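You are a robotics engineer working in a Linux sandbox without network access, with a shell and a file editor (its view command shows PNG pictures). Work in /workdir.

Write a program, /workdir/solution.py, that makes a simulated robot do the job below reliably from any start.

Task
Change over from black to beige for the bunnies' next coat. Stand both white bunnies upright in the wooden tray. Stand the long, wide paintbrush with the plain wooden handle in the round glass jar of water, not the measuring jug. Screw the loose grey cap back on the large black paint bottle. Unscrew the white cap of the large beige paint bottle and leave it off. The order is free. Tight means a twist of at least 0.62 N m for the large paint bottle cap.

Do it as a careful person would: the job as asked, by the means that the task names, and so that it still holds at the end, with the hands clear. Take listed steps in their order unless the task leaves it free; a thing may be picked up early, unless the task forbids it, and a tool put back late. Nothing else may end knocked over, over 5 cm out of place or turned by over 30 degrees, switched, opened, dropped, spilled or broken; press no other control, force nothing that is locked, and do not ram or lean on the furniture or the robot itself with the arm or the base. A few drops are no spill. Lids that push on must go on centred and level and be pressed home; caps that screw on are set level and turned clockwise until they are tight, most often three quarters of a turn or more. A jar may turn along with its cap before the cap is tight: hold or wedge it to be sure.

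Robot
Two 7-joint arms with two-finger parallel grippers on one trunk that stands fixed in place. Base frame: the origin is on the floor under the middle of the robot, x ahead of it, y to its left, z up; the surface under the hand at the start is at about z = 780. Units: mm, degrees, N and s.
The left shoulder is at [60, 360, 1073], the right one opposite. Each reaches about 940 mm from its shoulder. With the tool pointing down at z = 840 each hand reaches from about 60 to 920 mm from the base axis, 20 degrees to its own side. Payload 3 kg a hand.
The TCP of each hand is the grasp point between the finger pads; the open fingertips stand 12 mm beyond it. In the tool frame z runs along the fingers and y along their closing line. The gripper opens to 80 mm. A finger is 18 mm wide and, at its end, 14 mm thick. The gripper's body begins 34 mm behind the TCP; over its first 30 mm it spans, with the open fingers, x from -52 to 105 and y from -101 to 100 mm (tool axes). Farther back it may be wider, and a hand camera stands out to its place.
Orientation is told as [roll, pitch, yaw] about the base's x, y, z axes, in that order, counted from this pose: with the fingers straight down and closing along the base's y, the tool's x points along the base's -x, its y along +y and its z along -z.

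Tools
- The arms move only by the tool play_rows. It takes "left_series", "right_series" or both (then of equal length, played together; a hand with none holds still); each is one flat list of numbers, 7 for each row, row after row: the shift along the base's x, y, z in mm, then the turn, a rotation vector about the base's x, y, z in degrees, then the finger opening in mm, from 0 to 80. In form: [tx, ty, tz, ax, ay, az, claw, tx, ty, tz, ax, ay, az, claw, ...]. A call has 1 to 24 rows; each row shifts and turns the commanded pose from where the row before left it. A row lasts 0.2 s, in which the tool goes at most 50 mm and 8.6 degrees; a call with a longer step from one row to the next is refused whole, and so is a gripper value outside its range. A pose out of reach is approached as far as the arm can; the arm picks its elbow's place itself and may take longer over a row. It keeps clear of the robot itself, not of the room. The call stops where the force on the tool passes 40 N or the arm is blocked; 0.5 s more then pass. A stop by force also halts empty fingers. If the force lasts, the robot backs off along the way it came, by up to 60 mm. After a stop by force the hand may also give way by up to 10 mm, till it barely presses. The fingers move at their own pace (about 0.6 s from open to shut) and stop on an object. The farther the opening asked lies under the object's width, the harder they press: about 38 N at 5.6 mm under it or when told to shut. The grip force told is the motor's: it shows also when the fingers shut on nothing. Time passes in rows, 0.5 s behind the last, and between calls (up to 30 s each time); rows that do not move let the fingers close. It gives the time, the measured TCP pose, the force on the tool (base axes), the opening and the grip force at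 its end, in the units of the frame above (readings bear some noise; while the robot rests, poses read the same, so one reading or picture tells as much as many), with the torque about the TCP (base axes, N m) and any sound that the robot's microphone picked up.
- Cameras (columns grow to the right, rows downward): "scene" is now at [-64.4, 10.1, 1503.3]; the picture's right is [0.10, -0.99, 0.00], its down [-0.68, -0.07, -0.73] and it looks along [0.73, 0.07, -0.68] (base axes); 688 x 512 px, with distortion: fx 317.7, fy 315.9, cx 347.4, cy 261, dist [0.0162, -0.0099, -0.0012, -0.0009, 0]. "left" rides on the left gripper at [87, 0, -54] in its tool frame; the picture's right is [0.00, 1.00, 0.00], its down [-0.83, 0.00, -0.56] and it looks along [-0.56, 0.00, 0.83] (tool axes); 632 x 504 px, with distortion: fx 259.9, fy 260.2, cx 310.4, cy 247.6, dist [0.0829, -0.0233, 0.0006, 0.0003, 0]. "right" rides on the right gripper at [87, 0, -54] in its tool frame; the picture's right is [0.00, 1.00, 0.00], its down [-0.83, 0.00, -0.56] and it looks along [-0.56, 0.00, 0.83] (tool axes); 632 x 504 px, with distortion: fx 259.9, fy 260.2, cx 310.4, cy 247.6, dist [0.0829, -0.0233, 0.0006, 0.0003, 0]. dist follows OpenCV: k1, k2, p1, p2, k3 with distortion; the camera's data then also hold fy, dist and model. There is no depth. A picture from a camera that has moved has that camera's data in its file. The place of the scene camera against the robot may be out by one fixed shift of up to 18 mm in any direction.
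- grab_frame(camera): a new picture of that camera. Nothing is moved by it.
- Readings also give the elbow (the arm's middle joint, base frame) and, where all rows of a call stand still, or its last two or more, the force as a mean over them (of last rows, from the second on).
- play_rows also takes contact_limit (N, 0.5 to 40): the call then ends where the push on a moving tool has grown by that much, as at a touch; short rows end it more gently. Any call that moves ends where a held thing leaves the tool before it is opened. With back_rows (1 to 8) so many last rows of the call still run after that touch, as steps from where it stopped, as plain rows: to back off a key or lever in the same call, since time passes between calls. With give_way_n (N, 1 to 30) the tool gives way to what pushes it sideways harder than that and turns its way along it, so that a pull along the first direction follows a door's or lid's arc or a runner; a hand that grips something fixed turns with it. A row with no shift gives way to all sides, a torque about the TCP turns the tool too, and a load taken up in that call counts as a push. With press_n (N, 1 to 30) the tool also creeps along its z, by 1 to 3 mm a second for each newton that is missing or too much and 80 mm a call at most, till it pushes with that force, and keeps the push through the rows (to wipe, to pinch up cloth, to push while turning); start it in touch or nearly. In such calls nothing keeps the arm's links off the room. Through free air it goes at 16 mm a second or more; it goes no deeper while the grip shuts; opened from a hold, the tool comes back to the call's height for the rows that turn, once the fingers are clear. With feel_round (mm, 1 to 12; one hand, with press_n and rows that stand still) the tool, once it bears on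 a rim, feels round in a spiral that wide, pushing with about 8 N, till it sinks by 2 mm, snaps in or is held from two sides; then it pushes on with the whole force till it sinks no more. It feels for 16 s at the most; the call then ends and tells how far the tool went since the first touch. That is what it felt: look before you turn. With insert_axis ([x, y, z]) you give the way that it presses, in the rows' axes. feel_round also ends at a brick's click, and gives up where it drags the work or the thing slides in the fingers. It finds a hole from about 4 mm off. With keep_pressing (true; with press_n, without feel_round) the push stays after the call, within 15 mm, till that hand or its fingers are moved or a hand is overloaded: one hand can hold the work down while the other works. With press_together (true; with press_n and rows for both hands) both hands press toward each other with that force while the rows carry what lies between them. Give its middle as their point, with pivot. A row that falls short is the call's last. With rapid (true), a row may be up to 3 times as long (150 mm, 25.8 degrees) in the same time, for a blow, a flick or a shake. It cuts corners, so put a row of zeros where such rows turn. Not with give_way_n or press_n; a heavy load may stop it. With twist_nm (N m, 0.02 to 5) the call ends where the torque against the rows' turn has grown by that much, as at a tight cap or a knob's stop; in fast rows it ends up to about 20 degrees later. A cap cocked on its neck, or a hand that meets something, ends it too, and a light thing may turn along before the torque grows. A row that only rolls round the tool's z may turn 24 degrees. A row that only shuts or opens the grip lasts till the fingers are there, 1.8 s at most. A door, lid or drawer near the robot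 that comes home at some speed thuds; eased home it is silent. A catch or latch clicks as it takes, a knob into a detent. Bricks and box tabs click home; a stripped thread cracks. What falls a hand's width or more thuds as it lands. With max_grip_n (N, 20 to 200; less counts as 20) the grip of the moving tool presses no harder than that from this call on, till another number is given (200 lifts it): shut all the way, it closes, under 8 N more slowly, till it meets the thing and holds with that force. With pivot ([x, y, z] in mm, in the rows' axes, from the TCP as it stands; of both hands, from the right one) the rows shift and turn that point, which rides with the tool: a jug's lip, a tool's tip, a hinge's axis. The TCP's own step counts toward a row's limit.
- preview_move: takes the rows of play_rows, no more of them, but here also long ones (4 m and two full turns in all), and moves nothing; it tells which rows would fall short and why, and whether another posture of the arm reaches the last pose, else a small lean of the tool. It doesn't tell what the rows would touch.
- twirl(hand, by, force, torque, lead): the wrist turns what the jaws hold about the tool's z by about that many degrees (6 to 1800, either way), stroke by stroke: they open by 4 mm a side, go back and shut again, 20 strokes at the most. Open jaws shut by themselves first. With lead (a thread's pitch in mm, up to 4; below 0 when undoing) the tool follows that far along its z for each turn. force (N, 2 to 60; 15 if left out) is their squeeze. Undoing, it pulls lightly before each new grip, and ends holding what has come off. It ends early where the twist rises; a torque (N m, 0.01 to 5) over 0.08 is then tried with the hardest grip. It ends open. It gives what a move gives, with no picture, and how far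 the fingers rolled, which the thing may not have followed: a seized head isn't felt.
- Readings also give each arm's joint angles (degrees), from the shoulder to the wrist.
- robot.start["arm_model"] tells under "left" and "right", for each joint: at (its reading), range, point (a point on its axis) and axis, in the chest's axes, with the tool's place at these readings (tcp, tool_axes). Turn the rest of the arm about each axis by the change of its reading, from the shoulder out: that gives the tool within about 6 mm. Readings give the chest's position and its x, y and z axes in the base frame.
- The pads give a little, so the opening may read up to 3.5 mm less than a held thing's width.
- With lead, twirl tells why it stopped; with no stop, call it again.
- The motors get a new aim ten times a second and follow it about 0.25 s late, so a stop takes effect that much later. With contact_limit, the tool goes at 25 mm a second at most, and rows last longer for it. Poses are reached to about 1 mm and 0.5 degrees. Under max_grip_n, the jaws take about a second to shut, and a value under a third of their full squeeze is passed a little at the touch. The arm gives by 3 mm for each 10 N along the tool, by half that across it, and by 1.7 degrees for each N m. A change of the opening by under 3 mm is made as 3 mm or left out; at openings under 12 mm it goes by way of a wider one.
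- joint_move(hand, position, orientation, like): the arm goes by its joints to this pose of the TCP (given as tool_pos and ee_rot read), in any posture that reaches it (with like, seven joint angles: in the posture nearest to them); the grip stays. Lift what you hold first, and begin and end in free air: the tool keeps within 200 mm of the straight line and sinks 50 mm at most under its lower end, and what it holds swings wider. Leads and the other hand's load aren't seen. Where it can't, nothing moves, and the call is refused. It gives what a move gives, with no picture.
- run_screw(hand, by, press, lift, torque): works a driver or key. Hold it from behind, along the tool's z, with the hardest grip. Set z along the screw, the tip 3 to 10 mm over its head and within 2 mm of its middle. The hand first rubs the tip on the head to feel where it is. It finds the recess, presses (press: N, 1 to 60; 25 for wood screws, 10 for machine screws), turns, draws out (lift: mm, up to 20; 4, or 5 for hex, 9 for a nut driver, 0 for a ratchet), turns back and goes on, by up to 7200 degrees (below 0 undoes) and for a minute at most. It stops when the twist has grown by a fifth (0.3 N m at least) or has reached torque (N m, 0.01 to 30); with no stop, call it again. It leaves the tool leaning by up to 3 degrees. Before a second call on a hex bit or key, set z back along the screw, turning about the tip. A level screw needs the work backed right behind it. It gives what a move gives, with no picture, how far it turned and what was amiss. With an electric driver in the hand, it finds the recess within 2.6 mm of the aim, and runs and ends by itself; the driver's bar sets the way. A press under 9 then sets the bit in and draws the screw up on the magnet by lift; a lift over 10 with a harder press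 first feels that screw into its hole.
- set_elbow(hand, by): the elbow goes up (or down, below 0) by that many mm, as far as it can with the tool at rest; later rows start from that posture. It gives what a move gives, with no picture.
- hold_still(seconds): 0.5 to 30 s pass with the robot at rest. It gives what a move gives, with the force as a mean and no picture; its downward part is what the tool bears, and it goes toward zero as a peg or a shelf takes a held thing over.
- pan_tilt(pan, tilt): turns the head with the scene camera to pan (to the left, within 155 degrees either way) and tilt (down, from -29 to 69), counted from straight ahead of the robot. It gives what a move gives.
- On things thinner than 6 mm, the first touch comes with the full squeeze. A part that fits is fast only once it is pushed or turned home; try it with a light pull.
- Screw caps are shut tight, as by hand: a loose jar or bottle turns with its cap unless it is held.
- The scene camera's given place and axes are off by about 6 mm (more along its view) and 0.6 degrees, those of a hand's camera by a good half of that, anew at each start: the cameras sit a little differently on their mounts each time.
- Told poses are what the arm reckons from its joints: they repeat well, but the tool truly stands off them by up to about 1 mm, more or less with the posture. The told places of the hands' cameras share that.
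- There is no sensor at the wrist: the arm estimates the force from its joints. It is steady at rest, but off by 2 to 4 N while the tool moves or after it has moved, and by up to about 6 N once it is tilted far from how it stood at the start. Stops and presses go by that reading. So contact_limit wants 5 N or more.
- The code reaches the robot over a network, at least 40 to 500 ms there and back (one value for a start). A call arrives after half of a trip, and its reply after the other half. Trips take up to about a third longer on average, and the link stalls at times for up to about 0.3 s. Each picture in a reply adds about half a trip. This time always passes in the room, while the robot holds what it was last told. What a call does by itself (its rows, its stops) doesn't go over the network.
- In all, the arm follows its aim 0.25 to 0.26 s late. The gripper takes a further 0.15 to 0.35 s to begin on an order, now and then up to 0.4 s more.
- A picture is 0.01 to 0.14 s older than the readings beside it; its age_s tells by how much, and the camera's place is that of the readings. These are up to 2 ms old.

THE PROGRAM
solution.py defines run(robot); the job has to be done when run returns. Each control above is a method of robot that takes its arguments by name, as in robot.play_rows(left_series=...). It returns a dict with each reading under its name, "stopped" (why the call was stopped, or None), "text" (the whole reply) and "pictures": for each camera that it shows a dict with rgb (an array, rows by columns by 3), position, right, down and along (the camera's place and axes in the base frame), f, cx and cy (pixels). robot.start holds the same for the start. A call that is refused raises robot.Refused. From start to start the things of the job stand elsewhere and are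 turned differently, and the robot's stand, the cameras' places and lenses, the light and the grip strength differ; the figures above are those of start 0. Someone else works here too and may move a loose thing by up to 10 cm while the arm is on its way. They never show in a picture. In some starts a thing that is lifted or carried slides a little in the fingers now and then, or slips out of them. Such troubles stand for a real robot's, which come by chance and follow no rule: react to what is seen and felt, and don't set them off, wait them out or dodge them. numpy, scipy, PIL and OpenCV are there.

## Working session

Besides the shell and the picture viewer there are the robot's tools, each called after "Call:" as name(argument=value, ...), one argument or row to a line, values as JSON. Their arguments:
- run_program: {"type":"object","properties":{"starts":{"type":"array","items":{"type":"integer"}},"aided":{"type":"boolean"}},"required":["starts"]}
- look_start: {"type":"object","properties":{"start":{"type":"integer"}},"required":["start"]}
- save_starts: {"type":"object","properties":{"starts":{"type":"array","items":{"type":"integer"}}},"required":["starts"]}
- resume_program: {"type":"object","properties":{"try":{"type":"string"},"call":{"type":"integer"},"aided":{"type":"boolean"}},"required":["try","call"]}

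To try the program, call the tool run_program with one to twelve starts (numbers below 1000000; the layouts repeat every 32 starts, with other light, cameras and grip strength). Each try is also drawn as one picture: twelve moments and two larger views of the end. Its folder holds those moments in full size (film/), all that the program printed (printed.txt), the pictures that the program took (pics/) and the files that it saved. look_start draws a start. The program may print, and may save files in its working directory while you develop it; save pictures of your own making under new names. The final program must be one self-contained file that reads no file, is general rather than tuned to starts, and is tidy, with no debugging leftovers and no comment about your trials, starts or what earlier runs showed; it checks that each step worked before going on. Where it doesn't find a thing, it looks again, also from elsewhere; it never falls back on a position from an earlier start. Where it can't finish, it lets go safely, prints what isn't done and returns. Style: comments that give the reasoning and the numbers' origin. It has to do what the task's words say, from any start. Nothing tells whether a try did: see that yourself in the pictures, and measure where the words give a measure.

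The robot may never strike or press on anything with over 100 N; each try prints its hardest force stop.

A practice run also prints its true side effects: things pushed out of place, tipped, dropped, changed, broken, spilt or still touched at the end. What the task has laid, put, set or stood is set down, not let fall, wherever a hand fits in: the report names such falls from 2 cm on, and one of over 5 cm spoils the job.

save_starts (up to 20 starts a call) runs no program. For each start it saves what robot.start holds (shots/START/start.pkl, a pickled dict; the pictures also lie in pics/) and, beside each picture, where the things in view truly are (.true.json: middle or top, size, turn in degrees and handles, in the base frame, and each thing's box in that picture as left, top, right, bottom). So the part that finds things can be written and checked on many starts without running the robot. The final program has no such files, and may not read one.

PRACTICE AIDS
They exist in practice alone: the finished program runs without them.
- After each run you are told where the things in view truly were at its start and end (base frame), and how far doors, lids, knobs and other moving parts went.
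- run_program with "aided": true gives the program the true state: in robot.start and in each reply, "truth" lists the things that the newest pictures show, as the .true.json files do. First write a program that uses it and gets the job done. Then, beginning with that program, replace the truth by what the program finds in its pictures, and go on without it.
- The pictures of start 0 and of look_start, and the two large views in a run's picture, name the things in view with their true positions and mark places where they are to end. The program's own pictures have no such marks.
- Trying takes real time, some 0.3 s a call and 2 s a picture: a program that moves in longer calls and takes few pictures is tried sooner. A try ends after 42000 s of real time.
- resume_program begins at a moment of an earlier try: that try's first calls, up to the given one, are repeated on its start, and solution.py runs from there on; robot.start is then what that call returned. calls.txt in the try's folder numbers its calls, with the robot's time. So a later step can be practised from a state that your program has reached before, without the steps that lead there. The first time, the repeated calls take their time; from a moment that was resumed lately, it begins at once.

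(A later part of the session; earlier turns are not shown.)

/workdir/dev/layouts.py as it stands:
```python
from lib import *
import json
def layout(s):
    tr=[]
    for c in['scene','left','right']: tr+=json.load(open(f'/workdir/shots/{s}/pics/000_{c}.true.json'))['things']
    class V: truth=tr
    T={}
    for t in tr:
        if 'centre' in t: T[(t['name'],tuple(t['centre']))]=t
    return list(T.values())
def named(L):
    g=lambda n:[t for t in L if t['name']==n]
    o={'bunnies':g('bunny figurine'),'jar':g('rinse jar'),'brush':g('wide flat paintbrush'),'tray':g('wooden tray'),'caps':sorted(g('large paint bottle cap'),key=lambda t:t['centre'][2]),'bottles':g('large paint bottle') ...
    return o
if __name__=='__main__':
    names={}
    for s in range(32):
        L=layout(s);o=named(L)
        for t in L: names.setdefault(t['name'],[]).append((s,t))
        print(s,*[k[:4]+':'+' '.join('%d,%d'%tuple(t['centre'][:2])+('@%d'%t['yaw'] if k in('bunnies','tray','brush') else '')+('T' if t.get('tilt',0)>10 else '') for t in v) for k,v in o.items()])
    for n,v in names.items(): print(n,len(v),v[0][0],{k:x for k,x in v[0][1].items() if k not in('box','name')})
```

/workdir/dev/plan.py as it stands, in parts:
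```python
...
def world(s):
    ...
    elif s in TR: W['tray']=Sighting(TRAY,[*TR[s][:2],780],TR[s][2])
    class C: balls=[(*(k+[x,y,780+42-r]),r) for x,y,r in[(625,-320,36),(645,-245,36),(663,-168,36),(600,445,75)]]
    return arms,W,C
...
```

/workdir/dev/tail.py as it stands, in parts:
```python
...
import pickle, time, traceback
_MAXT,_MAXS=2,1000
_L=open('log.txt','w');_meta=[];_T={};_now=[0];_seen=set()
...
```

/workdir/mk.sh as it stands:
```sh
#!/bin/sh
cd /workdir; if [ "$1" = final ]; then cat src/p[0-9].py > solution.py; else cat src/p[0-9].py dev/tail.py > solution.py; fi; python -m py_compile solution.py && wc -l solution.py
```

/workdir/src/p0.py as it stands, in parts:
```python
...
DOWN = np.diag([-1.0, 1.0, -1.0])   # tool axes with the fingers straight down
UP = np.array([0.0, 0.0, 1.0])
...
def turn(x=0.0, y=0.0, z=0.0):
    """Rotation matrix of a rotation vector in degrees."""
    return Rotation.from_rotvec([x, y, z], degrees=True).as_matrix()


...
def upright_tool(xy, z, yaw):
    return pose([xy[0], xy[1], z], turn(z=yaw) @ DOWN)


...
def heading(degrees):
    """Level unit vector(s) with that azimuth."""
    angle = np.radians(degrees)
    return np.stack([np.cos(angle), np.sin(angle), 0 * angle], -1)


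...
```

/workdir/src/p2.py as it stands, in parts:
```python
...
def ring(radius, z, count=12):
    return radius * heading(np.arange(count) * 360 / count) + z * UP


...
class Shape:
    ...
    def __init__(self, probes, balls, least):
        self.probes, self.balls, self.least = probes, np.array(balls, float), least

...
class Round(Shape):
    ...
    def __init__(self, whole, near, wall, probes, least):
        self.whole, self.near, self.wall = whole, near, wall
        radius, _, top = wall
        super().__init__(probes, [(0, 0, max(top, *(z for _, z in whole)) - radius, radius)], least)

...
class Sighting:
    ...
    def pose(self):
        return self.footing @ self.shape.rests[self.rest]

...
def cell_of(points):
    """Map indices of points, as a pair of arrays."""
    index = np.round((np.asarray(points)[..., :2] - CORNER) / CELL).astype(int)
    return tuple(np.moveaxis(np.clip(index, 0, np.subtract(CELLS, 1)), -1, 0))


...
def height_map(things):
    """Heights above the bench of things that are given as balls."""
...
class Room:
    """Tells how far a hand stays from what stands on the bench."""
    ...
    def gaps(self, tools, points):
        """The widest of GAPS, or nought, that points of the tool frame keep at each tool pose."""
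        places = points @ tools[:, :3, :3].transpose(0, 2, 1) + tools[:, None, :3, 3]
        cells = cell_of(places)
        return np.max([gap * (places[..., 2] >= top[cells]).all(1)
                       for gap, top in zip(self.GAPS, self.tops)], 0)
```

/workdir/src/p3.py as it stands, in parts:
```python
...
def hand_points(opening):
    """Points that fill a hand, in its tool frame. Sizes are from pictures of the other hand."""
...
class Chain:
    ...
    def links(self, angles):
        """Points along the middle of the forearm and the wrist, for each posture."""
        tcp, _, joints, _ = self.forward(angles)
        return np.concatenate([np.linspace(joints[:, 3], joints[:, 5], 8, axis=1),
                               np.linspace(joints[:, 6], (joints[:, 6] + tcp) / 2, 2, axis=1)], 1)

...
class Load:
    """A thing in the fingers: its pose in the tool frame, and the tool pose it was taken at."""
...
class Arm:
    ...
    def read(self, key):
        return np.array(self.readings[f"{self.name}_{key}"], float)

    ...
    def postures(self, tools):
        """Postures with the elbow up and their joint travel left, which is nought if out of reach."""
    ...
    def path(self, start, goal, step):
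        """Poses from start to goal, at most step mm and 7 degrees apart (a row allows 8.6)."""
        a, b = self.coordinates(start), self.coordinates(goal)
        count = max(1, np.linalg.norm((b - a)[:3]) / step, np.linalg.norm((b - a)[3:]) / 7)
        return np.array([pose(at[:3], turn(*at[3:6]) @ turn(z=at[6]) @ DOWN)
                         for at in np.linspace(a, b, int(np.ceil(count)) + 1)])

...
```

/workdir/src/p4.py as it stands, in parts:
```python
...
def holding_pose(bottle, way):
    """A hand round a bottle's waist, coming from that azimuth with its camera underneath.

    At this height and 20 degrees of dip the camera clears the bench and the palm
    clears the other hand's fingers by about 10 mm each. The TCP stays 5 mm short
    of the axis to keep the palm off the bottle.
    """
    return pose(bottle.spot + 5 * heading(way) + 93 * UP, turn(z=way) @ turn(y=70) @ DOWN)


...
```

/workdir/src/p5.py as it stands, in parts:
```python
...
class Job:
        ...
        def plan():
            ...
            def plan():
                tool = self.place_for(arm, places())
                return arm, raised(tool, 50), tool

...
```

Call:
run_program(
  starts=[13],
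  aided=true,
)

```text
start 13: the program ran to its end; ended at 411 s after 184 calls; force stops 0; side effects: black paint is still touched; black paint/cap is still touched; picture: runs/013_start13/film.png
truly, at the start (base frame, mm): bunny figurine middle [701.0, 228.0, 810.0], turned 145.0 degrees; wooden tray top [383.0, 430.0, 785.0], turned -104.0 degrees; bunny figurine middle [599.0, 133.0, 810.0], turned -153.0 degrees; wide flat paintbrush middle [585.0, -256.0, 785.0], turned 82.0 degrees; rinse jar middle [351.0, -361.0, 828.0], turned 75.0 degrees; large paint bottle middle [627.0, -48.0, 851.0], turned -113.0 degrees; large paint bottle middle [516.0, 126.0, 851.0], turned 108.0 degrees; large paint bottle cap middle [516.0, 126.0, 919.0], turned 108.0 degrees; paint cup middle [675.0, -270.0, 798.0], turned -90.0 degrees; paint cup middle [695.0, -195.0, 798.0], turned -90.0 degrees; small paint bottle cap middle [860.0, -315.0, 865.0], turned -76.0 degrees; paint cup middle [713.0, -118.0, 798.0], turned -90.0 degrees; small paint bottle cap middle [868.0, -383.0, 865.0], turned -91.0 degrees; small paint bottle middle [860.0, -315.0, 823.0], turned -76.0 degrees; wooden stir stick middle [775.0, -350.0, 781.0], turned -86.0 degrees; large paint bottle cap middle [470.0, -150.0, 792.0], turned -90.0 degrees
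truly, at the end (base frame, mm): bunny figurine middle [364.0, 373.0, 815.0], turned -157.0 degrees; wooden tray top [383.0, 430.0, 785.0], turned -104.0 degrees; bunny figurine middle [391.0, 489.0, 815.0], turned 152.0 degrees; wide flat paintbrush middle [585.0, -256.0, 785.0], turned 82.0 degrees; rinse jar middle [351.0, -361.0, 828.0], turned 75.0 degrees; large paint bottle middle [628.0, -48.0, 852.0], turned -113.0 degrees; large paint bottle middle [516.0, 126.0, 851.0], turned 108.0 degrees; large paint bottle cap middle [628.0, -48.0, 1000.0], turned -23.0 degrees; paint cup middle [713.0, -118.0, 798.0], turned -90.0 degrees; paint cup middle [695.0, -195.0, 798.0], turned -90.0 degrees; upper palette sheet middle [681.0, 133.0, 781.0], its own corners [[554.0, 269.0, 783.0], [586.0, -14.0, 786.0], [799.0, -4.0, 785.0], [784.0, 288.0, 787.0]], 100% lying open; large paint bottle cap middle [516.0, 126.0, 919.0], turned 108.0 degrees; lower palette sheet middle [677.0, 140.0, 780.0], its own corners [[555.0, 275.0, 783.0], [568.0, 11.0, 781.0], [792.0, 9.0, 780.0], [785.0, 289.0, 786.0]], 100% lying open; paint cup middle [675.0, -270.0, 798.0], turned -90.0 degrees; wooden stir stick middle [775.0, -350.0, 781.0], turned -86.0 degrees; small paint bottle cap middle [860.0, -315.0, 865.0], turned -76.0 degrees
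truly, parts that move: banding wheel plate turns from 0 (shut) to 360 (open) degrees: 0 at the start, 0 to 0 on the way, 0 at the end; craft dryer switch slides from 0 (shut) to 12 (open) mm: 0 at the start, 0 to 0 on the way, 0 at the end
While screwing the grey cap onto the black bottle: the load slipped out of the right hand.
DEV CAP
time 411 cpu 33 pictures 45
```

```bash
cd /workdir; grep -v "find " runs/013_start13/log.txt | sed -n '10,200p' | cut -c1-200
```

```text
  43.4   at left 377 446 970 0 -0 0 -43 q -14 -31 -1 165 -1 46 -57
  47.6   at left 373 429 970 0 -0 0 12 q -22 -34 11 167 8 46 -6
  50.7   at left 384 414 970 0 -0 0 67 q -16 -31 7 165 6 46 54
  50.7 inspect tray TRAY(379 431 780 y76 r0 c0.65 e0.98) err -3.8 1.0
  58.0   at left 597 151 970 0 -0 0 -78 q 8 12 13 119 -4 49 -54
  61.0   at left 582 140 970 0 -0 0 -23 q 14 10 9 121 -2 48 1
  64.0   at left 584 121 970 0 -0 0 32 q 20 12 5 119 -2 50 58
  64.0 inspect first bunny BUNNY(601 133 780 y215 r0 c0.58 e0.49) err 1.8 -0.2
  69.5   at left 687 248 970 0 -0 0 -67 q 0 21 11 105 -5 54 -54
  72.5   at left 675 234 970 0 -0 0 -12 q 8 20 4 108 -2 53 1
  75.5   at left 680 216 970 0 -0 0 43 q 16 21 -3 105 1 54 56
  75.5 inspect second bunny BUNNY(701 228 780 y152 r0 c0.74 e0.56) err 0.2 0.2
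  75.5 grasp -8 ('left', '-12 0 29', 'cost 4')
  85.7   at left 620 150 862 -11 10 0 47 q 15 28 3 111 16 48 53
  85.7 still first bunny True
  91.6       TRUE bunny figurine 599 130 810 yaw -143.0 tilt 0
  91.6   grip left 25.4 F 39.5 T 0.21
  93.6       TRUE bunny figurine 598 130 834 yaw -143.0 tilt 0
  95.4       TRUE bunny figurine 598 130 891 yaw -143.0 tilt 0
  99.7       TRUE bunny figurine 391 489 890 yaw 152.0 tilt 0
 101.7       TRUE bunny figurine 391 490 865 yaw 152.0 tilt 0
 101.7   at left 405 483 865 5 14 -0 -18 q -6 -1 -12 154 -13 40 -24
 101.7 still tray True
 104.6       TRUE bunny figurine 392 489 836 yaw 152.0 tilt 0
 108.6       TRUE bunny figurine 391 489 815 yaw 152.0 tilt 0
 108.6    stop left 405.8 483.1 814.3 4.8 14.5 -0.0 -17.9 | stopped in row 16 (left hand): the force on the tool changed by as much as was asked; the commanded pose now lies on the row's line, as far 
 108.6 lowered 0.6 -0.2 -0.4
 119.9   at left 400 500 1060 0 -0 0 0 q -10 -32 -12 151 -7 61 -16
 121.4 grasp -10 ('left', '-12 0 29', 'cost 2')
 132.9   at left 725 216 862 7 13 -0 -28 q 10 46 4 78 -7 71 -11
 132.9 still second bunny True
 138.8   grip left 25.4 F 40.5 T 0.06
 140.9       TRUE bunny figurine 700 229 835 yaw 145.0 tilt 1
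 142.4       TRUE bunny figurine 701 229 879 yaw 145.0 tilt 1
 146.5       TRUE bunny figurine 364 373 879 yaw -157.0 tilt 1
 148.2       TRUE bunny figurine 364 373 865 yaw -157.0 tilt 1
 148.2   at left 375 378 864 -8 13 0 30 q -1 -8 -5 163 9 39 17
 148.2 still tray True
 151.0       TRUE bunny figurine 364 373 835 yaw -157.0 tilt 1
 155.0       TRUE bunny figurine 364 373 815 yaw -157.0 tilt 0
 155.0    stop left 374.7 378.4 813.9 -7.4 12.7 0.0 30.4 | stopped in row 16 (left hand): the force on the tool changed by as much as was asked; the commanded pose now lies on the row's line, as far a
 155.0 lowered 0.0 -0.0 -0.3
 166.9   at left 400 500 1060 0 -0 0 0 q -22 -31 -0 151 0 60 -22
 173.4   at right 610 -40 993 0 -0 0 -26 q 34 19 -4 104 2 56 56
 178.8   at right 610 -58 993 0 -0 0 29 q 26 18 3 106 -1 56 1
 181.8   at right 626 -69 993 0 -0 0 84 q 18 19 10 104 -4 56 -54
 181.8 inspect black bottle BLACK_OPEN(628 -48 780 y0 r0 c0.85 e1.58) err 0.8 -0.5
 186.6   at right 453 -142 970 0 -0 0 -28 q 22 -8 7 144 2 44 55
 189.6   at right 453 -160 970 0 -0 0 27 q 25 -10 2 146 0 44 0
 192.5   at right 468 -171 970 0 -0 0 82 q 28 -8 -4 144 -0 44 -57
 192.5 inspect grey cap GREY_CAP(470 -150 780 y0 r0 c0.91 e0.75) err 0.5 -0.2
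 196.6   at right 400 -500 1060 0 -0 0 0 q -22 -31 0 151 -0 60 -22
 206.9   at left 649 4 892 -65 27 0 67 q 2 48 18 88 60 72 50
 206.9 still black bottle True
 212.7   grip left 46.8 F 40.1 T 0.27
 221.8   at right 628 -48 1000 0 -0 0 32 q 28 21 1 101 -1 58 -2
 229.8   at right 628 -48 1000 0 -0 0 104 q 20 21 10 101 -4 58 -72
 229.8 held BLACK_OPEN(628 -48 780 y0 r0 c0.75 e1.23) err 0.2 -0.2 67.5 q 5 51 20 88 61 68 49 ik 10 50 15 88 65 71 47
 229.8 grasp -4 ('right', '0 0 16', 'cost 0')
 246.8   at right 470 -150 851 0 -0 0 0 q 18 10 9 145 -2 25 29
 246.8 still grey cap True
 252.5   grip right 51.2 F 40.3 T 0.07
 254.6       TRUE large paint bottle cap 470 -150 817 yaw -90.0 tilt 0
 254.6 TROUBLE the load slipped out of the right hand
 256.1       TRUE large paint bottle cap 463 -162 792 yaw -90.0 tilt 0
 256.1    stop right 470.2 -149.9 942.2 0.1 0.0 -0.0 0.3 | stopped in row 5 (right hand): the held thing left the tool; the commanded pose is now the measured one
 263.2   at right 400 -500 1060 0 -0 0 0 q -22 -32 0 151 0 60 -22
 276.6   at left 400 500 1060 0 -0 0 0 q -21 -31 -2 151 -1 60 -22
 318.9   at right 610 -40 993 0 -0 0 -26 q 34 20 -4 104 1 56 56
 324.9   at right 611 -58 993 0 -0 0 29 q 26 18 3 106 -1 56 0
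 327.9   at right 626 -69 993 0 -0 0 84 q 18 20 10 104 -4 56 -54
 327.9 inspect black bottle BLACK_OPEN(628 -48 780 y0 r0 c0.86 e1.60) err 0.0 -0.5
 332.8   at right 446 -153 970 0 -0 0 -29 q 21 -10 7 147 2 44 55
 335.8   at right 446 -172 970 0 -0 0 26 q 25 -12 1 148 0 43 -0
 338.8   at right 460 -183 970 0 -0 0 81 q 29 -10 -5 147 -1 44 -57
 338.8 inspect grey cap GREY_CAP(464 -162 780 y0 r0 c0.91 e0.80) err 1.2 -0.5
 342.8   at right 400 -500 1060 0 -0 0 0 q -23 -31 0 151 0 60 -23
 354.5   at left 650 4 892 -65 27 0 68 q 9 48 10 87 65 76 48
 354.5 still black bottle True
 360.0   grip left 46.8 F 38.7 T 0.42
 369.1   at right 628 -48 1000 0 -0 0 32 q 26 21 3 101 -1 58 -2
 377.1   at right 628 -48 1000 0 -0 0 104 q 21 21 9 101 -4 58 -73
 377.1 held BLACK_OPEN(628 -48 780 y0 r0 c0.75 e1.26) err 0.5 0.0 67.5 q 12 49 12 88 67 71 47 ik 10 50 15 88 65 70 48
 377.1 grasp -4 ('right', '0 0 16', 'cost 0')
 394.0   at right 464 -162 851 0 -0 0 0 q 18 9 8 147 -3 24 28
 394.0 still grey cap True
 399.4   grip right 51.2 F 39.4 T 0.06
 401.5       TRUE large paint bottle cap 463 -162 817 yaw -90.0 tilt 0
 404.6       TRUE large paint bottle cap 462 -163 1065 yaw -90.0 tilt 0
 407.7       TRUE large paint bottle cap 629 -49 1064 yaw -23.0 tilt 0
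 411.4       TRUE large paint bottle cap 628 -48 1000 yaw -23.0 tilt 0
 411.4    stop right 629.0 -47.1 1004.8 -0.3 -0.5 0.0 67.8 | stopped in row 4 (right hand): the force on the tool changed by as much as was asked; the commanded pose now lies on the row's line, as far
 411.4 TROUBLE the right hand did not get to its goal: stopped in row 4 (right hand): the force on the tool changed by as much as was asked; the commanded pose now lies on the row's line, as far along
```

```bash
cd /workdir && tail -3 runs/013_start13/log.txt; tail -8 runs/013_start13/calls.txt | cut -c1-400; ls runs/013_start13 runs/013_start13/film
```

```text
 411.4       TRUE large paint bottle cap 628 -48 1000 yaw -23.0 tilt 0
 411.4    stop right 629.0 -47.1 1004.8 -0.3 -0.5 0.0 67.8 | stopped in row 4 (right hand): the force on the tool changed by as much as was asked; the commanded pose now lies on the row's line, as far along as the tool got
 411.4 TROUBLE the right hand did not get to its goal: stopped in row 4 (right hand): the force on the tool changed by as much as was asked; the commanded pose now lies on the row's line, as far along as the tool got
177 394.0 s play_rows
178 394.1 s grab_frame
179 397.6 s play_rows
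180 399.4 s play_rows
181 401.5 s play_rows
182 404.6 s play_rows
183 407.7 s play_rows
184 411.4 s play_rows
runs/013_start13:
calls.txt
film
film.png
log.txt
meta.pkl
pics
printed.txt
solution.py

runs/013_start13/film:
00_0s.png
01_18s.png
02_58s.png
03_75s.png
04_100s.png
05_121s.png
06_155s.png
07_187s.png
08_232s.png
09_277s.png
10_354s.png
11_411s.png
```

View /workdir/runs/013_start13/film.png

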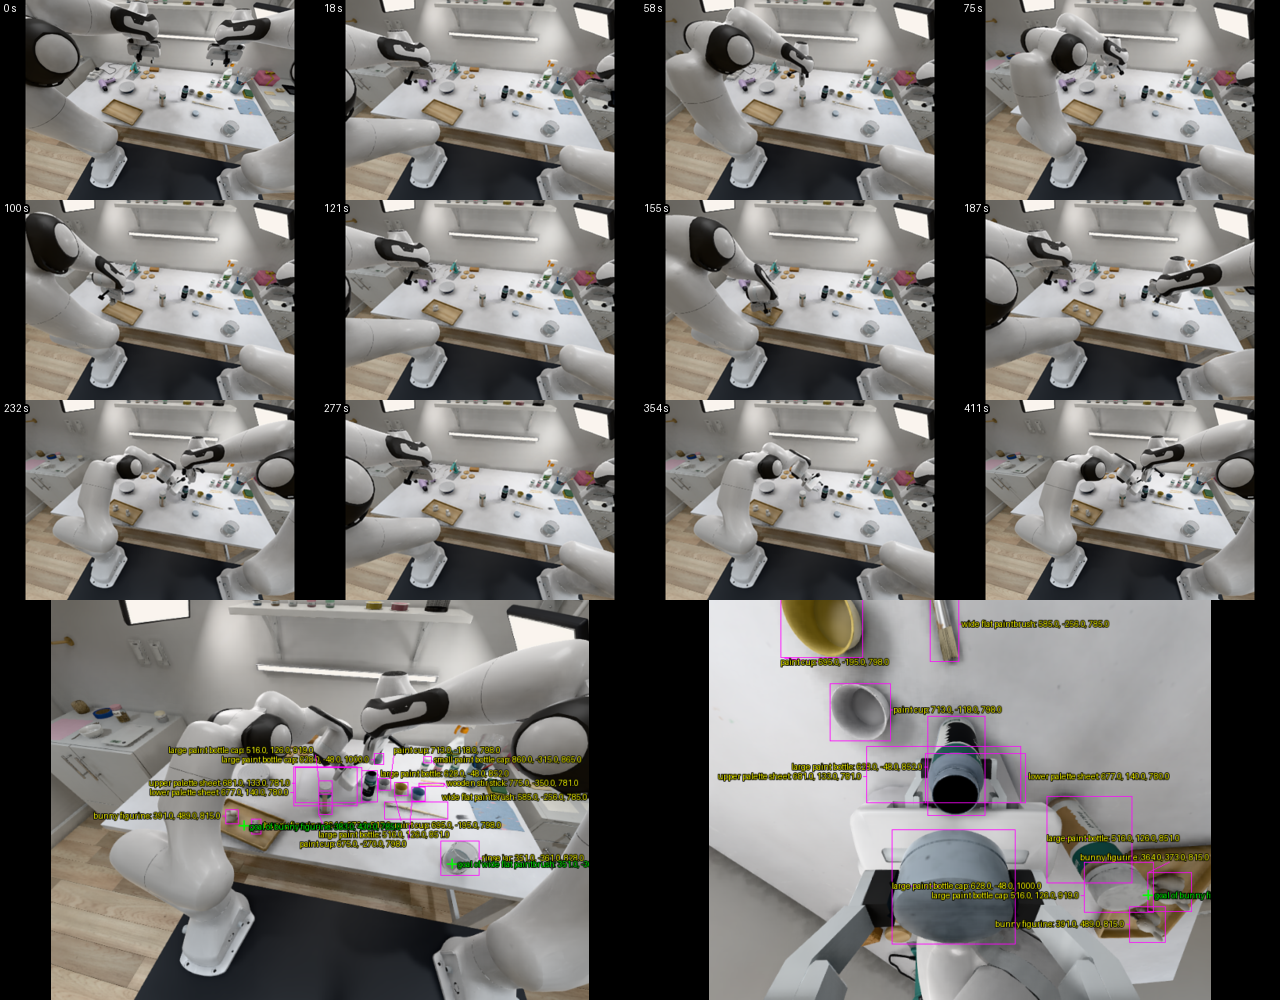

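```bash
cd /workdir && cat > /tmp/t.py <<'EOF'
import sys;sys.path.insert(0,'/workdir/dev')
from plan import *
arms,W,C=world(13);h,t=arms
def setp(a,tool,op,q=None):
    a.readings=dict(a.readings);a.readings[a.name+'_tool_pos']=tool[:3,3];a.readings[a.name+'_ee_rot']=Rotation.from_matrix(tool[:3,:3]@DOWN).as_euler('xyz',degrees=True);a.readings[a.name+'_opening']=op
    a.readings[a.name+'_joint angles']=q if q is not None else a.postures(tool[None])[0][0]
setp(h,holding_pose(W['black'],67.5),47,[12,49,12,88,67,71,47])
H=height_map([h,W['black'],W['beige']])
print(h.chain.links(h.read('joint angles')[None])[0].round())
print([int(H[cell_of(W['black'].spot+d*heading(67.5))])+780 for d in range(-40,300,10)])
cv2.imwrite('v/a.png',cv2.resize(np.uint8(np.clip(H*.7,0,255))[::-1,::-1],None,fx=2,fy=2,interpolation=0))
R=Room(H)
setp(t,upright_tool(W['cap'].spot,796,0),51);t.load=Load(W['cap'],t.pose,51,72)
for z in range(940,1090,12):
    p=t.path(upright_tool(W['cap'].spot,z,0),upright_tool(W['black'].spot,z,67.5),15);print(z,R.gaps(p,t.points),R.gaps(p,hand_points(51))[-1])
EOF
python /tmp/t.py
```

```text
[[ 342.  283. 1219.]
 [ 384.  262. 1188.]
 [ 425.  242. 1157.]
 [ 467.  221. 1126.]
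 [ 509.  201. 1095.]
 [ 551.  180. 1064.]
 [ 593.  160. 1032.]
 [ 635.  139. 1001.]
 [ 664.   41.  908.]
 [ 646.   -2.  891.]]
[780, 780, 923, 923, 923, 987, 1004, 1006, 1009, 1009, 986, 968, 968, 968, 968, 968, 968, 968, 976, 968, 941, 917, 780, 994, 970, 947, 911, 780, 780, 780, 780, 780, 780, 780]
940 [24 24 24 24 24 24 24 24 18  3  0  0  0  0] 0
952 [24 24 24 24 24 24 24 24 18  6  0  0  0  0] 0
964 [24 24 24 24 24 24 24 24 18 12  0  0  0  0] 0
976 [24 24 24 24 24 24 24 24 24 12 12  3  0  0] 3
988 [24 24 24 24 24 24 24 24 24 24 18  3  0  0] 3
1000 [24 24 24 24 24 24 24 24 24 24 18  3  0  0] 3
1012 [24 24 24 24 24 24 24 24 24 24 18  3  0  0] 9
1024 [24 24 24 24 24 24 24 24 24 24 18 12  0  0] 9
1036 [24 24 24 24 24 24 24 24 24 24 24 12  9  0] 18
1048 [24 24 24 24 24 24 24 24 24 24 24 18  9  3] 24
1060 [24 24 24 24 24 24 24 24 24 24 24 18 12 12] 24
1072 [24 24 24 24 24 24 24 24 24 24 24 24 24 18] 24
1084 [24 24 24 24 24 24 24 24 24 24 24 24 24 24] 24
```

```bash
cd /workdir && cat dev/e4.py | head -40; cat dev/e5.py | head -40
```

```text
def run(robot):
    b=B(robot)
    cap=np.array([420,-200.]);c=np.array([577,-98.])
    az=110;R=side_frame(az,20);u=-np.r_[R[:2,2]/np.linalg.norm(R[:2,2]),0]
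    g=np.r_[c,868]+5*u
    b.jm('left',g+40*u+[0,0,200],R)
    b.move('left',g+40*u,R);b.move('left',g,R,step=10);b.move('left',op=0);b.show('grip')
    Rt=rz(az)@R0
    b.move('right',[*cap,1000],Rt);b.move('right',[*cap,860],Rt);b.snap('right');b.move('right',[*cap,796],Rt,step=20);b.snap('right')
    b.move('right',op=0);b.sh('right','grip');b.snap('right')
    b.move('right',[*cap,990],Rt,step=25);b.move('right',[*c,990],rz(az+45)@R0,step=25);b.snap('right')
    b.move('right',[*c,950]);b.snap('right');b.sh('right')
    b.move('right',[*c,915],step=3,contact_limit=7);b.sh('right','touch');b.tr('large paint bottle cap','right')
    for k in range(7):
        for j in range(3):
            r=b.call('play_rows',right_series=[0,0,0,0,0,-5,0]*6+[0]*14,press_n=8,twist_nm=0.8);b.sh('right','turn');print('        L',r['left_torque'],r['left_ee_rot'])
            if r['stopped']:break
        b.tr('large paint bottle cap','right')
        b.cmd['right']=b.pose('right')
        if r['stopped']:
            for j in range(8):
                r=b.call('play_rows',right_series=[0,0,0,0,0,-2,0]+[0]*21);b.sh('right','more');print('        L',r['left_torque'],r['left_ee_rot'])
            b.cmd['right']=b.pose('right')
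            b.tr('large paint bottle cap','right');b.tr('large paint bottle','right')
            break
        b.move('right',op=62)
        b.move('right',[*c,923],rz(az+45)@R0,ang=20);b.move('right',op=0)
    b.move('right',op=80);b.move('right',[*c,1050]);b.snap('right');b.move('right',[450,-350,1050],R0)
    b.move('left',op=80);b.move('left',g+40*u);b.move('left',g+40*u+[0,0,200]);b.jm('left',[450,350,1100],R0)
    # brush
    m=np.array([535,-306,785.]);d=np.array([np.cos(np.radians(82)),np.sin(np.radians(82)),0]);tip=m+129.5*d
    gp=tip-165*d;gp[2]=793.5
    Rb=frame([0,0,-1],d)
    b.move('right',gp+[0,0,150],Rb,op=40);b.snap('right');b.move('right',gp+[0,0,15]);b.move('right',gp,step=3,contact_limit=8);b.snap('right')
    b.move('right',op=0);b.sh('right','brush');b.move('right',gp+[0,0,200],step=20);b.tr('wide flat paintbrush','right');b.sh('right')
    jar=np.array([400,-360,780.])
    e=np.array([0,1.,0]);lean=np.radians(30);dd=e*np.sin(lean)+[0,0,-np.cos(lean)]
    Rj=frame(np.cross(dd,np.cross([0,0,1],e)),dd)
    if Rj[2,2]>0: Rj=frame(-Rj[:,2],dd)
    tp=jar+e*24+[0,0,10]
def ry(a): return Rot.from_euler('y',a,degrees=True).as_matrix()
def run(robot):
    b=B(robot);T={}
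    def snap(h,tag):
        p=b.snap(h,tag)
        for t in p['truth']:
            if 'centre' in t: T[(t['name'],tuple(t['centre']))]=t
    def both(pl,Rl):
        rows={}
        tg={'left':(np.array(pl,float),Rl),'right':(np.array(pl)*[1,-1,1.],np.diag([1,-1,1])@Rl@np.diag([1,-1,1]))}
        d={h:np.r_[tg[h][0]-b.cmd[h][0],Rot.from_matrix(tg[h][1]@b.cmd[h][1].T).as_rotvec(degrees=True)] for h in tg}
        n=int(np.ceil(max(max(np.linalg.norm(v[:3])/45,np.linalg.norm(v[3:])/8) for v in d.values())))
        r=b.call('play_rows',**{h+'_series':[float(x) for x in [*(d[h]/n),80]]*n for h in d})
        for h in d:
            b.cmd[h]=tg[h]
            if np.linalg.norm(b.pose(h)[0]-tg[h][0])>4: print('short',h,pl,b.pose(h)[0]);b.cmd[h]=b.pose(h)
    for p,yaw in [((700,220,1110),-20),((430,190,1110),-20),((420,520,1110),10),((660,520,1110),10)]:
        both(p,rz(yaw)@ry(22)@R0)
        for h in ('left','right'): snap(h,'survey')
    both((420,500,1130),R0)
    print(len(T))
    for (n,c),t in list(T.items()):
        if n not in('bunny figurine','large paint bottle','large paint bottle cap','rinse jar','wide flat paintbrush','wooden tray'): continue
        if n=='large paint bottle cap' and c[2]>900: continue
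        h='left' if c[1]>20 or n=='bunny figurine' else 'right';sh=np.array([60,360 if h=='left' else -360])
        u=np.array(c[:2])-sh;dist=np.linalg.norm(u);u=u/dist;v=np.array([-u[1],u[0]]);yaw=np.degrees(np.arctan2(u[1],u[0]))
        z={'large paint bottle':1040,'rinse jar':1000,'wooden tray':1020}.get(n,965)
        b.move(h,[*b.cmd[h][0][:2],max(z,1000)])
        offs=[(0,0),(-50,70),(-50,-70)] if n in('bunny figurine','large paint bottle','rinse jar') else [(0,0),(-50,50)]
        for a,w in offs:
            a+=np.clip(dist,400,760)-dist
            b.move(h,[*(np.array(c[:2])+a*u+w*v),z],rz(yaw)@R0);snap(h,n+str(c))
        b.move(h,[420,500 if h=='left' else -500,1130],R0)
```

View /workdir/runs/013_start13/film/11_411s.png

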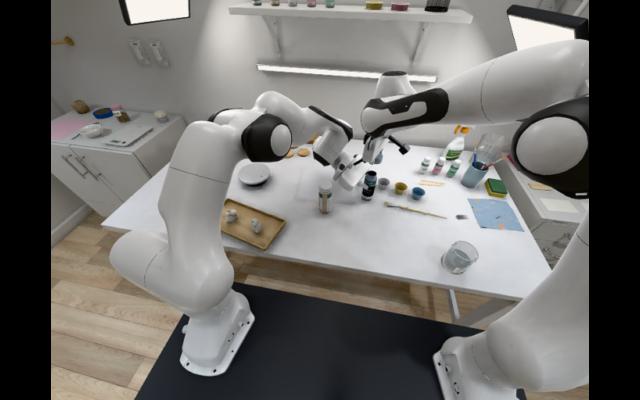

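```bash
cd /workdir && grep -n "def side_frame" -A6 dev/*.py; grep -n "def frame" -A4 dev/*.py; python -c "
import cv2
im=cv2.imread('runs/013_start13/film/11_411s.png');cv2.imwrite('v/a.png',cv2.resize(im[80:230,270:450],None,fx=5,fy=5,interpolation=cv2.INTER_CUBIC))"
```

```text
dev/kin.py:29:def side_frame(az,tilt):
dev/kin.py-30-    a=np.radians(az);t=np.radians(tilt)
dev/kin.py-31-    return frame([-np.cos(a)*np.cos(t),-np.sin(a)*np.cos(t),-np.sin(t)],[0,0,-1])
dev/kin.py-32-def things(r,name): return [t for t in r['truth'] if t['name']==name]
dev/kin.py-33-def look_pose(target,dist,az,el):
dev/kin.py-34-    """tool pose so that the camera, at azimuth az and elevation el from target, looks at it; fingers below in the picture"""
dev/kin.py-35-    a=np.radians(az);e=np.radians(el)
dev/base.py:7:def frame(z,x):
dev/base.py-8-    z=np.array(z,float);z/=np.linalg.norm(z);x=np.array(x,float);x-=z*(x@z);x/=np.linalg.norm(x)
dev/base.py-9-    return np.c_[x,np.cross(z,x),z]
dev/base.py-10-class B:
dev/base.py-11-    def __init__(s,robot):
```

View /workdir/v/a.png

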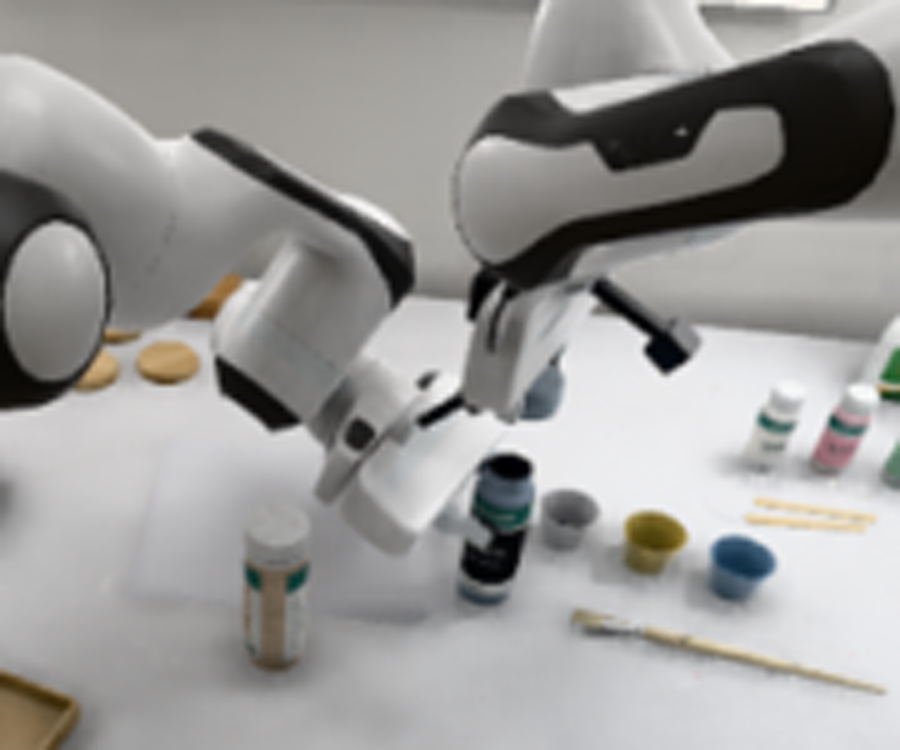

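```bash
cd /workdir && cat > dev/ed.py <<'EOF'
def sub(f,a,b):
    f='/workdir/'+f;s=open(f).read();assert s.count(a)==1,(f,s.count(a),a);open(f,'w').write(s.replace(a,b))
EOF
python - <<'EOF'
import sys;sys.path.insert(0,'dev')
from ed import sub
sub('src/p4.py','''    return pose(bottle.spot + 5 * heading(way) + 93 * UP, turn(z=way) @ turn(y=70) @ DOWN)''','''    axes = turn(z=way + 180) @ turn(y=-70) @ DOWN
    return pose(bottle.spot + 5 * heading(way) + 93 * UP, axes)''')
sub('src/p2.py','''        super().__init__(probes, [(0, 0, max(top, *(z for _, z in whole)) - radius, radius)], least)''','''        level = max(top, *(z for _, z in whole)) - 11
        middles = np.vstack([ring(radius - 11, level), ring(radius / 4, level, 3)])
        super().__init__(probes, np.insert(middles, 3, 11, axis=1), least)''')
sub('dev/plan.py','780+42-r','780+38-r')
EOF
timeout 570 python dev/plan.py
```

```text
0 T b0 -12 l | b1 -10 l | black 75 l g24 m54 | beige -75 r g24 m30 | br -30 reach 245 | relay -17 2s
1 T b0 -4 l | b1 -8 l | black 75 l g24 m44 | beige -67 r g24 m30 | br -7 reach 165 1s
2 T b0 0 l | b1 -4 l | black 75 l g24 m61 | beige 82 l g24 m33 | br -7 reach 165 1s
3 - b0 -7 l | b1 -7 l | black 75 l g24 m54 | beige 82 l g24 m36 | br -7 reach 165 2s
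4 T b0 -2 l | b1 -1 l | black 75 l g24 m35 | beige 82 l g24 m49 | br -13 reach 245 1s
[670.05 131.03 798.   -29.3   40.52   0.    35.87] [ 671.91  127.32  804.75    2.79   37.07   -0.   -186.37] [ -1.54 -14.92   0.  ] [675.  125.  784.4]
5 T b0 -9 l | b1 -8 l | black 82 l g24 m60 | beige 60 l g24 m27 | br -7 reach 165 7s
6 T b0 -5 l | b1 -3 l | black 75 l g24 m44 | beige -82 r g24 m46 | br -21 reach 135 1s
7 T b0 -3 l | b1 -4 l | black 67 l g12 m53 | beige 82 l g12 m42 | br -7 reach 165 1s
8 - b0 -16 l | b1 -4 l | black 75 l g24 m48 | beige -52 r g9 m26 | br -7 reach 165 1s
9 T b0 -4 l | b1 -6 l | black 75 l g24 m44 | beige 82 l g24 m41 | br -7 reach 165 1s
10 T b0 -7 l | b1 -11 l | black 75 l g24 m44 | beige -82 r g24 m52 | br -7 reach 165 2s
11 - b0 0 l | b1 -6 l | black 75 l g24 m38 | beige 82 l g24 m51 | br -10 reach 225 1s
12 - b0 -7 l | b1 -8 l | black 75 l g24 m50 | beige 67 l g24 m29 | br -7 reach 165 3s
13 T b0 -4 l | b1 -10 l | black 67 l g24 m48 | beige 82 l g24 m43 | br -7 reach 165 1s
14 T b0 -13 l | b1 -5 l | black 75 l g24 m41 | beige -82 r g24 m39 | br -7 reach 165 2s
15 - b0 -4 l | b1 -0 l | black 75 l g24 m41 | beige -82 r g9 m49 | br -7 reach 165 1s
16 - b0 -1 l | b1 -8 l | black 75 l g24 m56 | beige -82 r g24 m48 | br -7 reach 165 1s
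17 - b0 -16 l | b1 -0 l | black 75 l g24 m36 | beige 82 l g24 m56 | br -7 reach 165 2s
18 - b0 -7 l | b1 -8 l | black 75 l g24 m50 | beige -67 r g24 m29 | br -7 reach 165 3s
19 T b0 -3 l | b1 -5 l | black 75 l g24 m41 | beige 82 l g24 m43 | br -7 reach 165 1s
20 - b0 0 l | b1 -0 l | black 75 l g24 m41 | beige 82 l g24 m48 | br -7 reach 165 1s
21 T b0 -3 l | b1 -10 l | black 67 l g24 m51 | beige -112 r g24 m28 | br -7 reach 165 1s
22 T b0 -3 l | b1 -2 l | black 75 l g24 m49 | beige -82 r g24 m58 | br -27 reach 135 | relay -18 1s
23 - b0 -8 l | b1 -7 l | black 75 l g24 m54 | beige 82 l g24 m35 | br -7 reach 165 2s
24 T b0 0 l | b1 -3 l | black 75 l g24 m30 | beige -82 r g12 m33 | br -7 reach 165 1s
25 - b0 -3 l | b1 -1 l | black 75 l g24 m36 | beige 82 l g24 m48 | br -27 reach 135 | relay -17 1s
26 - b0 -4 l | b1 -8 l | black 75 l g24 m61 | beige -60 r g24 m12 | br -7 reach 165 1s
27 T b0 -1 l | b1 -2 l | black 75 l g24 m30 | beige -82 r g24 m50 | br -7 reach 165 1s
28 - b0 -7 l | b1 -8 l | black 75 l g24 m58 | beige -82 r g24 m35 | br -7 reach 165 2s
29 - b0 -7 l | b1 -7 l | black 75 l g24 m54 | beige 82 l g24 m29 | br -7 reach 165 2s
30 T b0 -9 l | b1 -5 l | black 52 l g24 m32 | beige 82 l g24 m53 | br -10 reach 225 1s
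31 T b0 -1 l | b1 -7 l | black 75 l g24 m47 | beige -82 r g24 m41 | br -8 reach 155 1s
```

```bash
cd /workdir && sed -i 's/_MAXT,_MAXS=2,1000/_MAXT,_MAXS=3,1300/' dev/tail.py && ./mk.sh
```

```text
1495 solution.py
```

Call:
run_program(
  starts=[2],
  aided=true,
)

```text
start 2: the program ran to its end; ended at 135 s after 62 calls; force stops 0; side effects: none; picture: runs/014_start2/film.png
truly, at the start (base frame, mm): bunny figurine middle [568.0, 249.0, 810.0], turned -151.0 degrees; wooden tray top [385.0, 612.0, 785.0], turned -83.0 degrees; bunny figurine middle [621.0, 352.0, 810.0], turned 143.0 degrees; wide flat paintbrush middle [535.0, -156.0, 785.0], turned 82.0 degrees; rinse jar middle [430.0, -345.0, 828.0], turned 29.0 degrees; large paint bottle middle [577.0, 52.0, 851.0], turned -112.0 degrees; large paint bottle middle [459.0, 253.0, 851.0], turned 132.0 degrees; large paint bottle cap middle [459.0, 253.0, 919.0], turned 132.0 degrees; large paint bottle cap middle [420.0, -50.0, 792.0], turned -90.0 degrees; paint cup middle [645.0, -95.0, 798.0], turned -90.0 degrees; paint cup middle [663.0, -18.0, 798.0], turned -90.0 degrees; paint cup middle [625.0, -170.0, 798.0], turned -90.0 degrees
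truly, at the end (base frame, mm): wooden tray top [385.0, 612.0, 785.0], turned -83.0 degrees; bunny figurine middle [381.0, 675.0, 815.0], turned 6.0 degrees; wide flat paintbrush middle [535.0, -156.0, 785.0], turned 82.0 degrees; rinse jar middle [430.0, -345.0, 828.0], turned 29.0 degrees; large paint bottle middle [577.0, 52.0, 851.0], turned -112.0 degrees; large paint bottle middle [459.0, 253.0, 851.0], turned 132.0 degrees; wooden tray middle [385.0, 612.0, 791.0], turned -83.0 degrees; banding wheel plate middle [600.0, 595.0, 820.0], turned to 0.0 degrees (shut 0.0, open 360.0); banding wheel middle [600.0, 595.0, 797.0], turned -90.0 degrees; cleaning rag middle [583.0, -487.0, 781.0], its own corners [[491.0, -408.0, 781.0], [503.0, -575.0, 781.0], [670.0, -564.0, 783.0], [658.0, -397.0, 781.0]], 100% lying open; craft dryer middle [630.0, 794.0, 809.0], turned -135.0 degrees; large paint bottle cap middle [459.0, 253.0, 919.0], turned 132.0 degrees; fine paintbrush middle [753.0, -429.0, 862.0], turned 153.0 degrees; small flat paintbrush middle [772.0, -449.0, 866.0], turned -98.0 degrees; sponge middle [740.0, -535.0, 796.0]; medium flat paintbrush middle [789.0, -416.0, 875.0], turned 23.0 degrees
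truly, parts that move: banding wheel plate turns from 0 (shut) to 360 (open) degrees: 0 at the start, 0 to 0 on the way, 0 at the end; craft dryer switch slides from 0 (shut) to 12 (open) mm: 0 at the start, 0 to 0 on the way, 0 at the end
While standing the bunnies in the tray: the left hand did not get to its goal: it fell short.
While standing the bunnies in the tray: the left hand did not get to its goal: it fell short.
DEV CAP
time 135 cpu 18 pictures 17
```

```bash
cd /workdir && grep -v "find " runs/014_start2/log.txt | sed -n '10,200p' | cut -c1-240; tail -22 runs/014_start2/calls.txt | tr '\n' ';'
```

```text
  47.4   at left 362 617 970 0 -0 0 -17 q -30 -18 -10 154 -5 43 -53
  50.5   at left 365 599 970 0 -0 0 38 q -37 -19 -1 155 -0 44 0
  53.5   at left 382 591 970 0 -0 0 93 q -45 -18 10 154 5 44 54
  53.5 inspect tray TRAY(386 613 780 y98 r0 c0.79 e0.96) err 0.5 1.0
  59.8   at left 613 369 970 0 -0 0 -56 q -6 8 5 124 -1 48 -56
  64.3   at left 604 352 970 0 -0 0 -1 q -2 6 2 126 -0 47 -0
  67.4   at left 612 336 970 0 -0 0 54 q 3 8 -0 124 0 48 57
  67.4 inspect first bunny BUNNY(622 353 780 y148 r0 c0.69 e0.64) err 1.0 0.8
  73.7   at left 563 268 970 0 -0 0 -67 q 2 2 8 132 -1 46 -56
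  76.7   at left 551 254 970 0 -0 0 -12 q 4 0 8 135 0 45 -0
  79.8   at left 556 236 970 0 -0 0 43 q 5 2 9 133 -0 46 57
  79.8 inspect second bunny BUNNY(570 250 780 y215 r0 c0.66 e0.61) err 1.5 1.0
  79.8 grasp -6 ('left', '-12 0 29', 'cost 5')
  93.8   at left 640 358 862 -13 8 0 -32 q -5 26 3 114 14 50 -46
  93.8 still first bunny True
 100.1       TRUE bunny figurine 619 352 811 yaw 151.0 tilt 5
 100.1   grip left 25.6 F 41.7 T -0.1
 102.2       TRUE bunny figurine 618 351 834 yaw 151.0 tilt 5
 103.7       TRUE bunny figurine 618 352 877 yaw 151.0 tilt 5
 112.2       TRUE bunny figurine 382 672 877 yaw 3.0 tilt 5
 113.8       TRUE bunny figurine 381 673 865 yaw 4.0 tilt 5
 113.8   at left 364 672 866 15 0 -0 180 q 40 21 -74 154 33 14 117
 113.8 still tray True
 116.8       TRUE bunny figurine 382 673 835 yaw 4.0 tilt 5
 120.5       TRUE bunny figurine 382 673 816 yaw 4.0 tilt 5
 120.5    stop left 365.1 672.4 816.4 15.0 0.3 -0.0 180.4 | stopped in row 15 (left hand): the force on the tool changed by as much as was asked; the commanded pose now lies on the row's line, as far along as the tool got
 120.5 lowered 0.6 0.1 0.8
 122.6       TRUE bunny figurine 381 675 815 yaw 5.0 tilt 0
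 133.1 TROUBLE the left hand did not get to its goal: it fell short
 134.0 TROUBLE the left hand did not get to its goal: it fell short
 134.9 TROUBLE the left hand did not get to its goal: it fell short
41 88.2 s play_rows;42 93.8 s play_rows;43 94.0 s grab_frame;44 98.2 s play_rows;45 100.1 s play_rows;46 102.2 s play_rows;47 103.7 s play_rows;48 109.3 s play_rows;49 112.2 s play_rows;50 113.8 s play_rows;51 114.0 s grab_frame;52 116.8 s play_rows;53 120.5 s play_rows;54 122.6 s play_rows;55 124.7 s play_rows;56 126.7 s play_rows;57 128.8 s play_rows;58 130.3 s play_rows;59 132.2 s play_rows;60 133.1 s play_rows;61 134.0 s play_rows;62 134.9 s play_rows;
```

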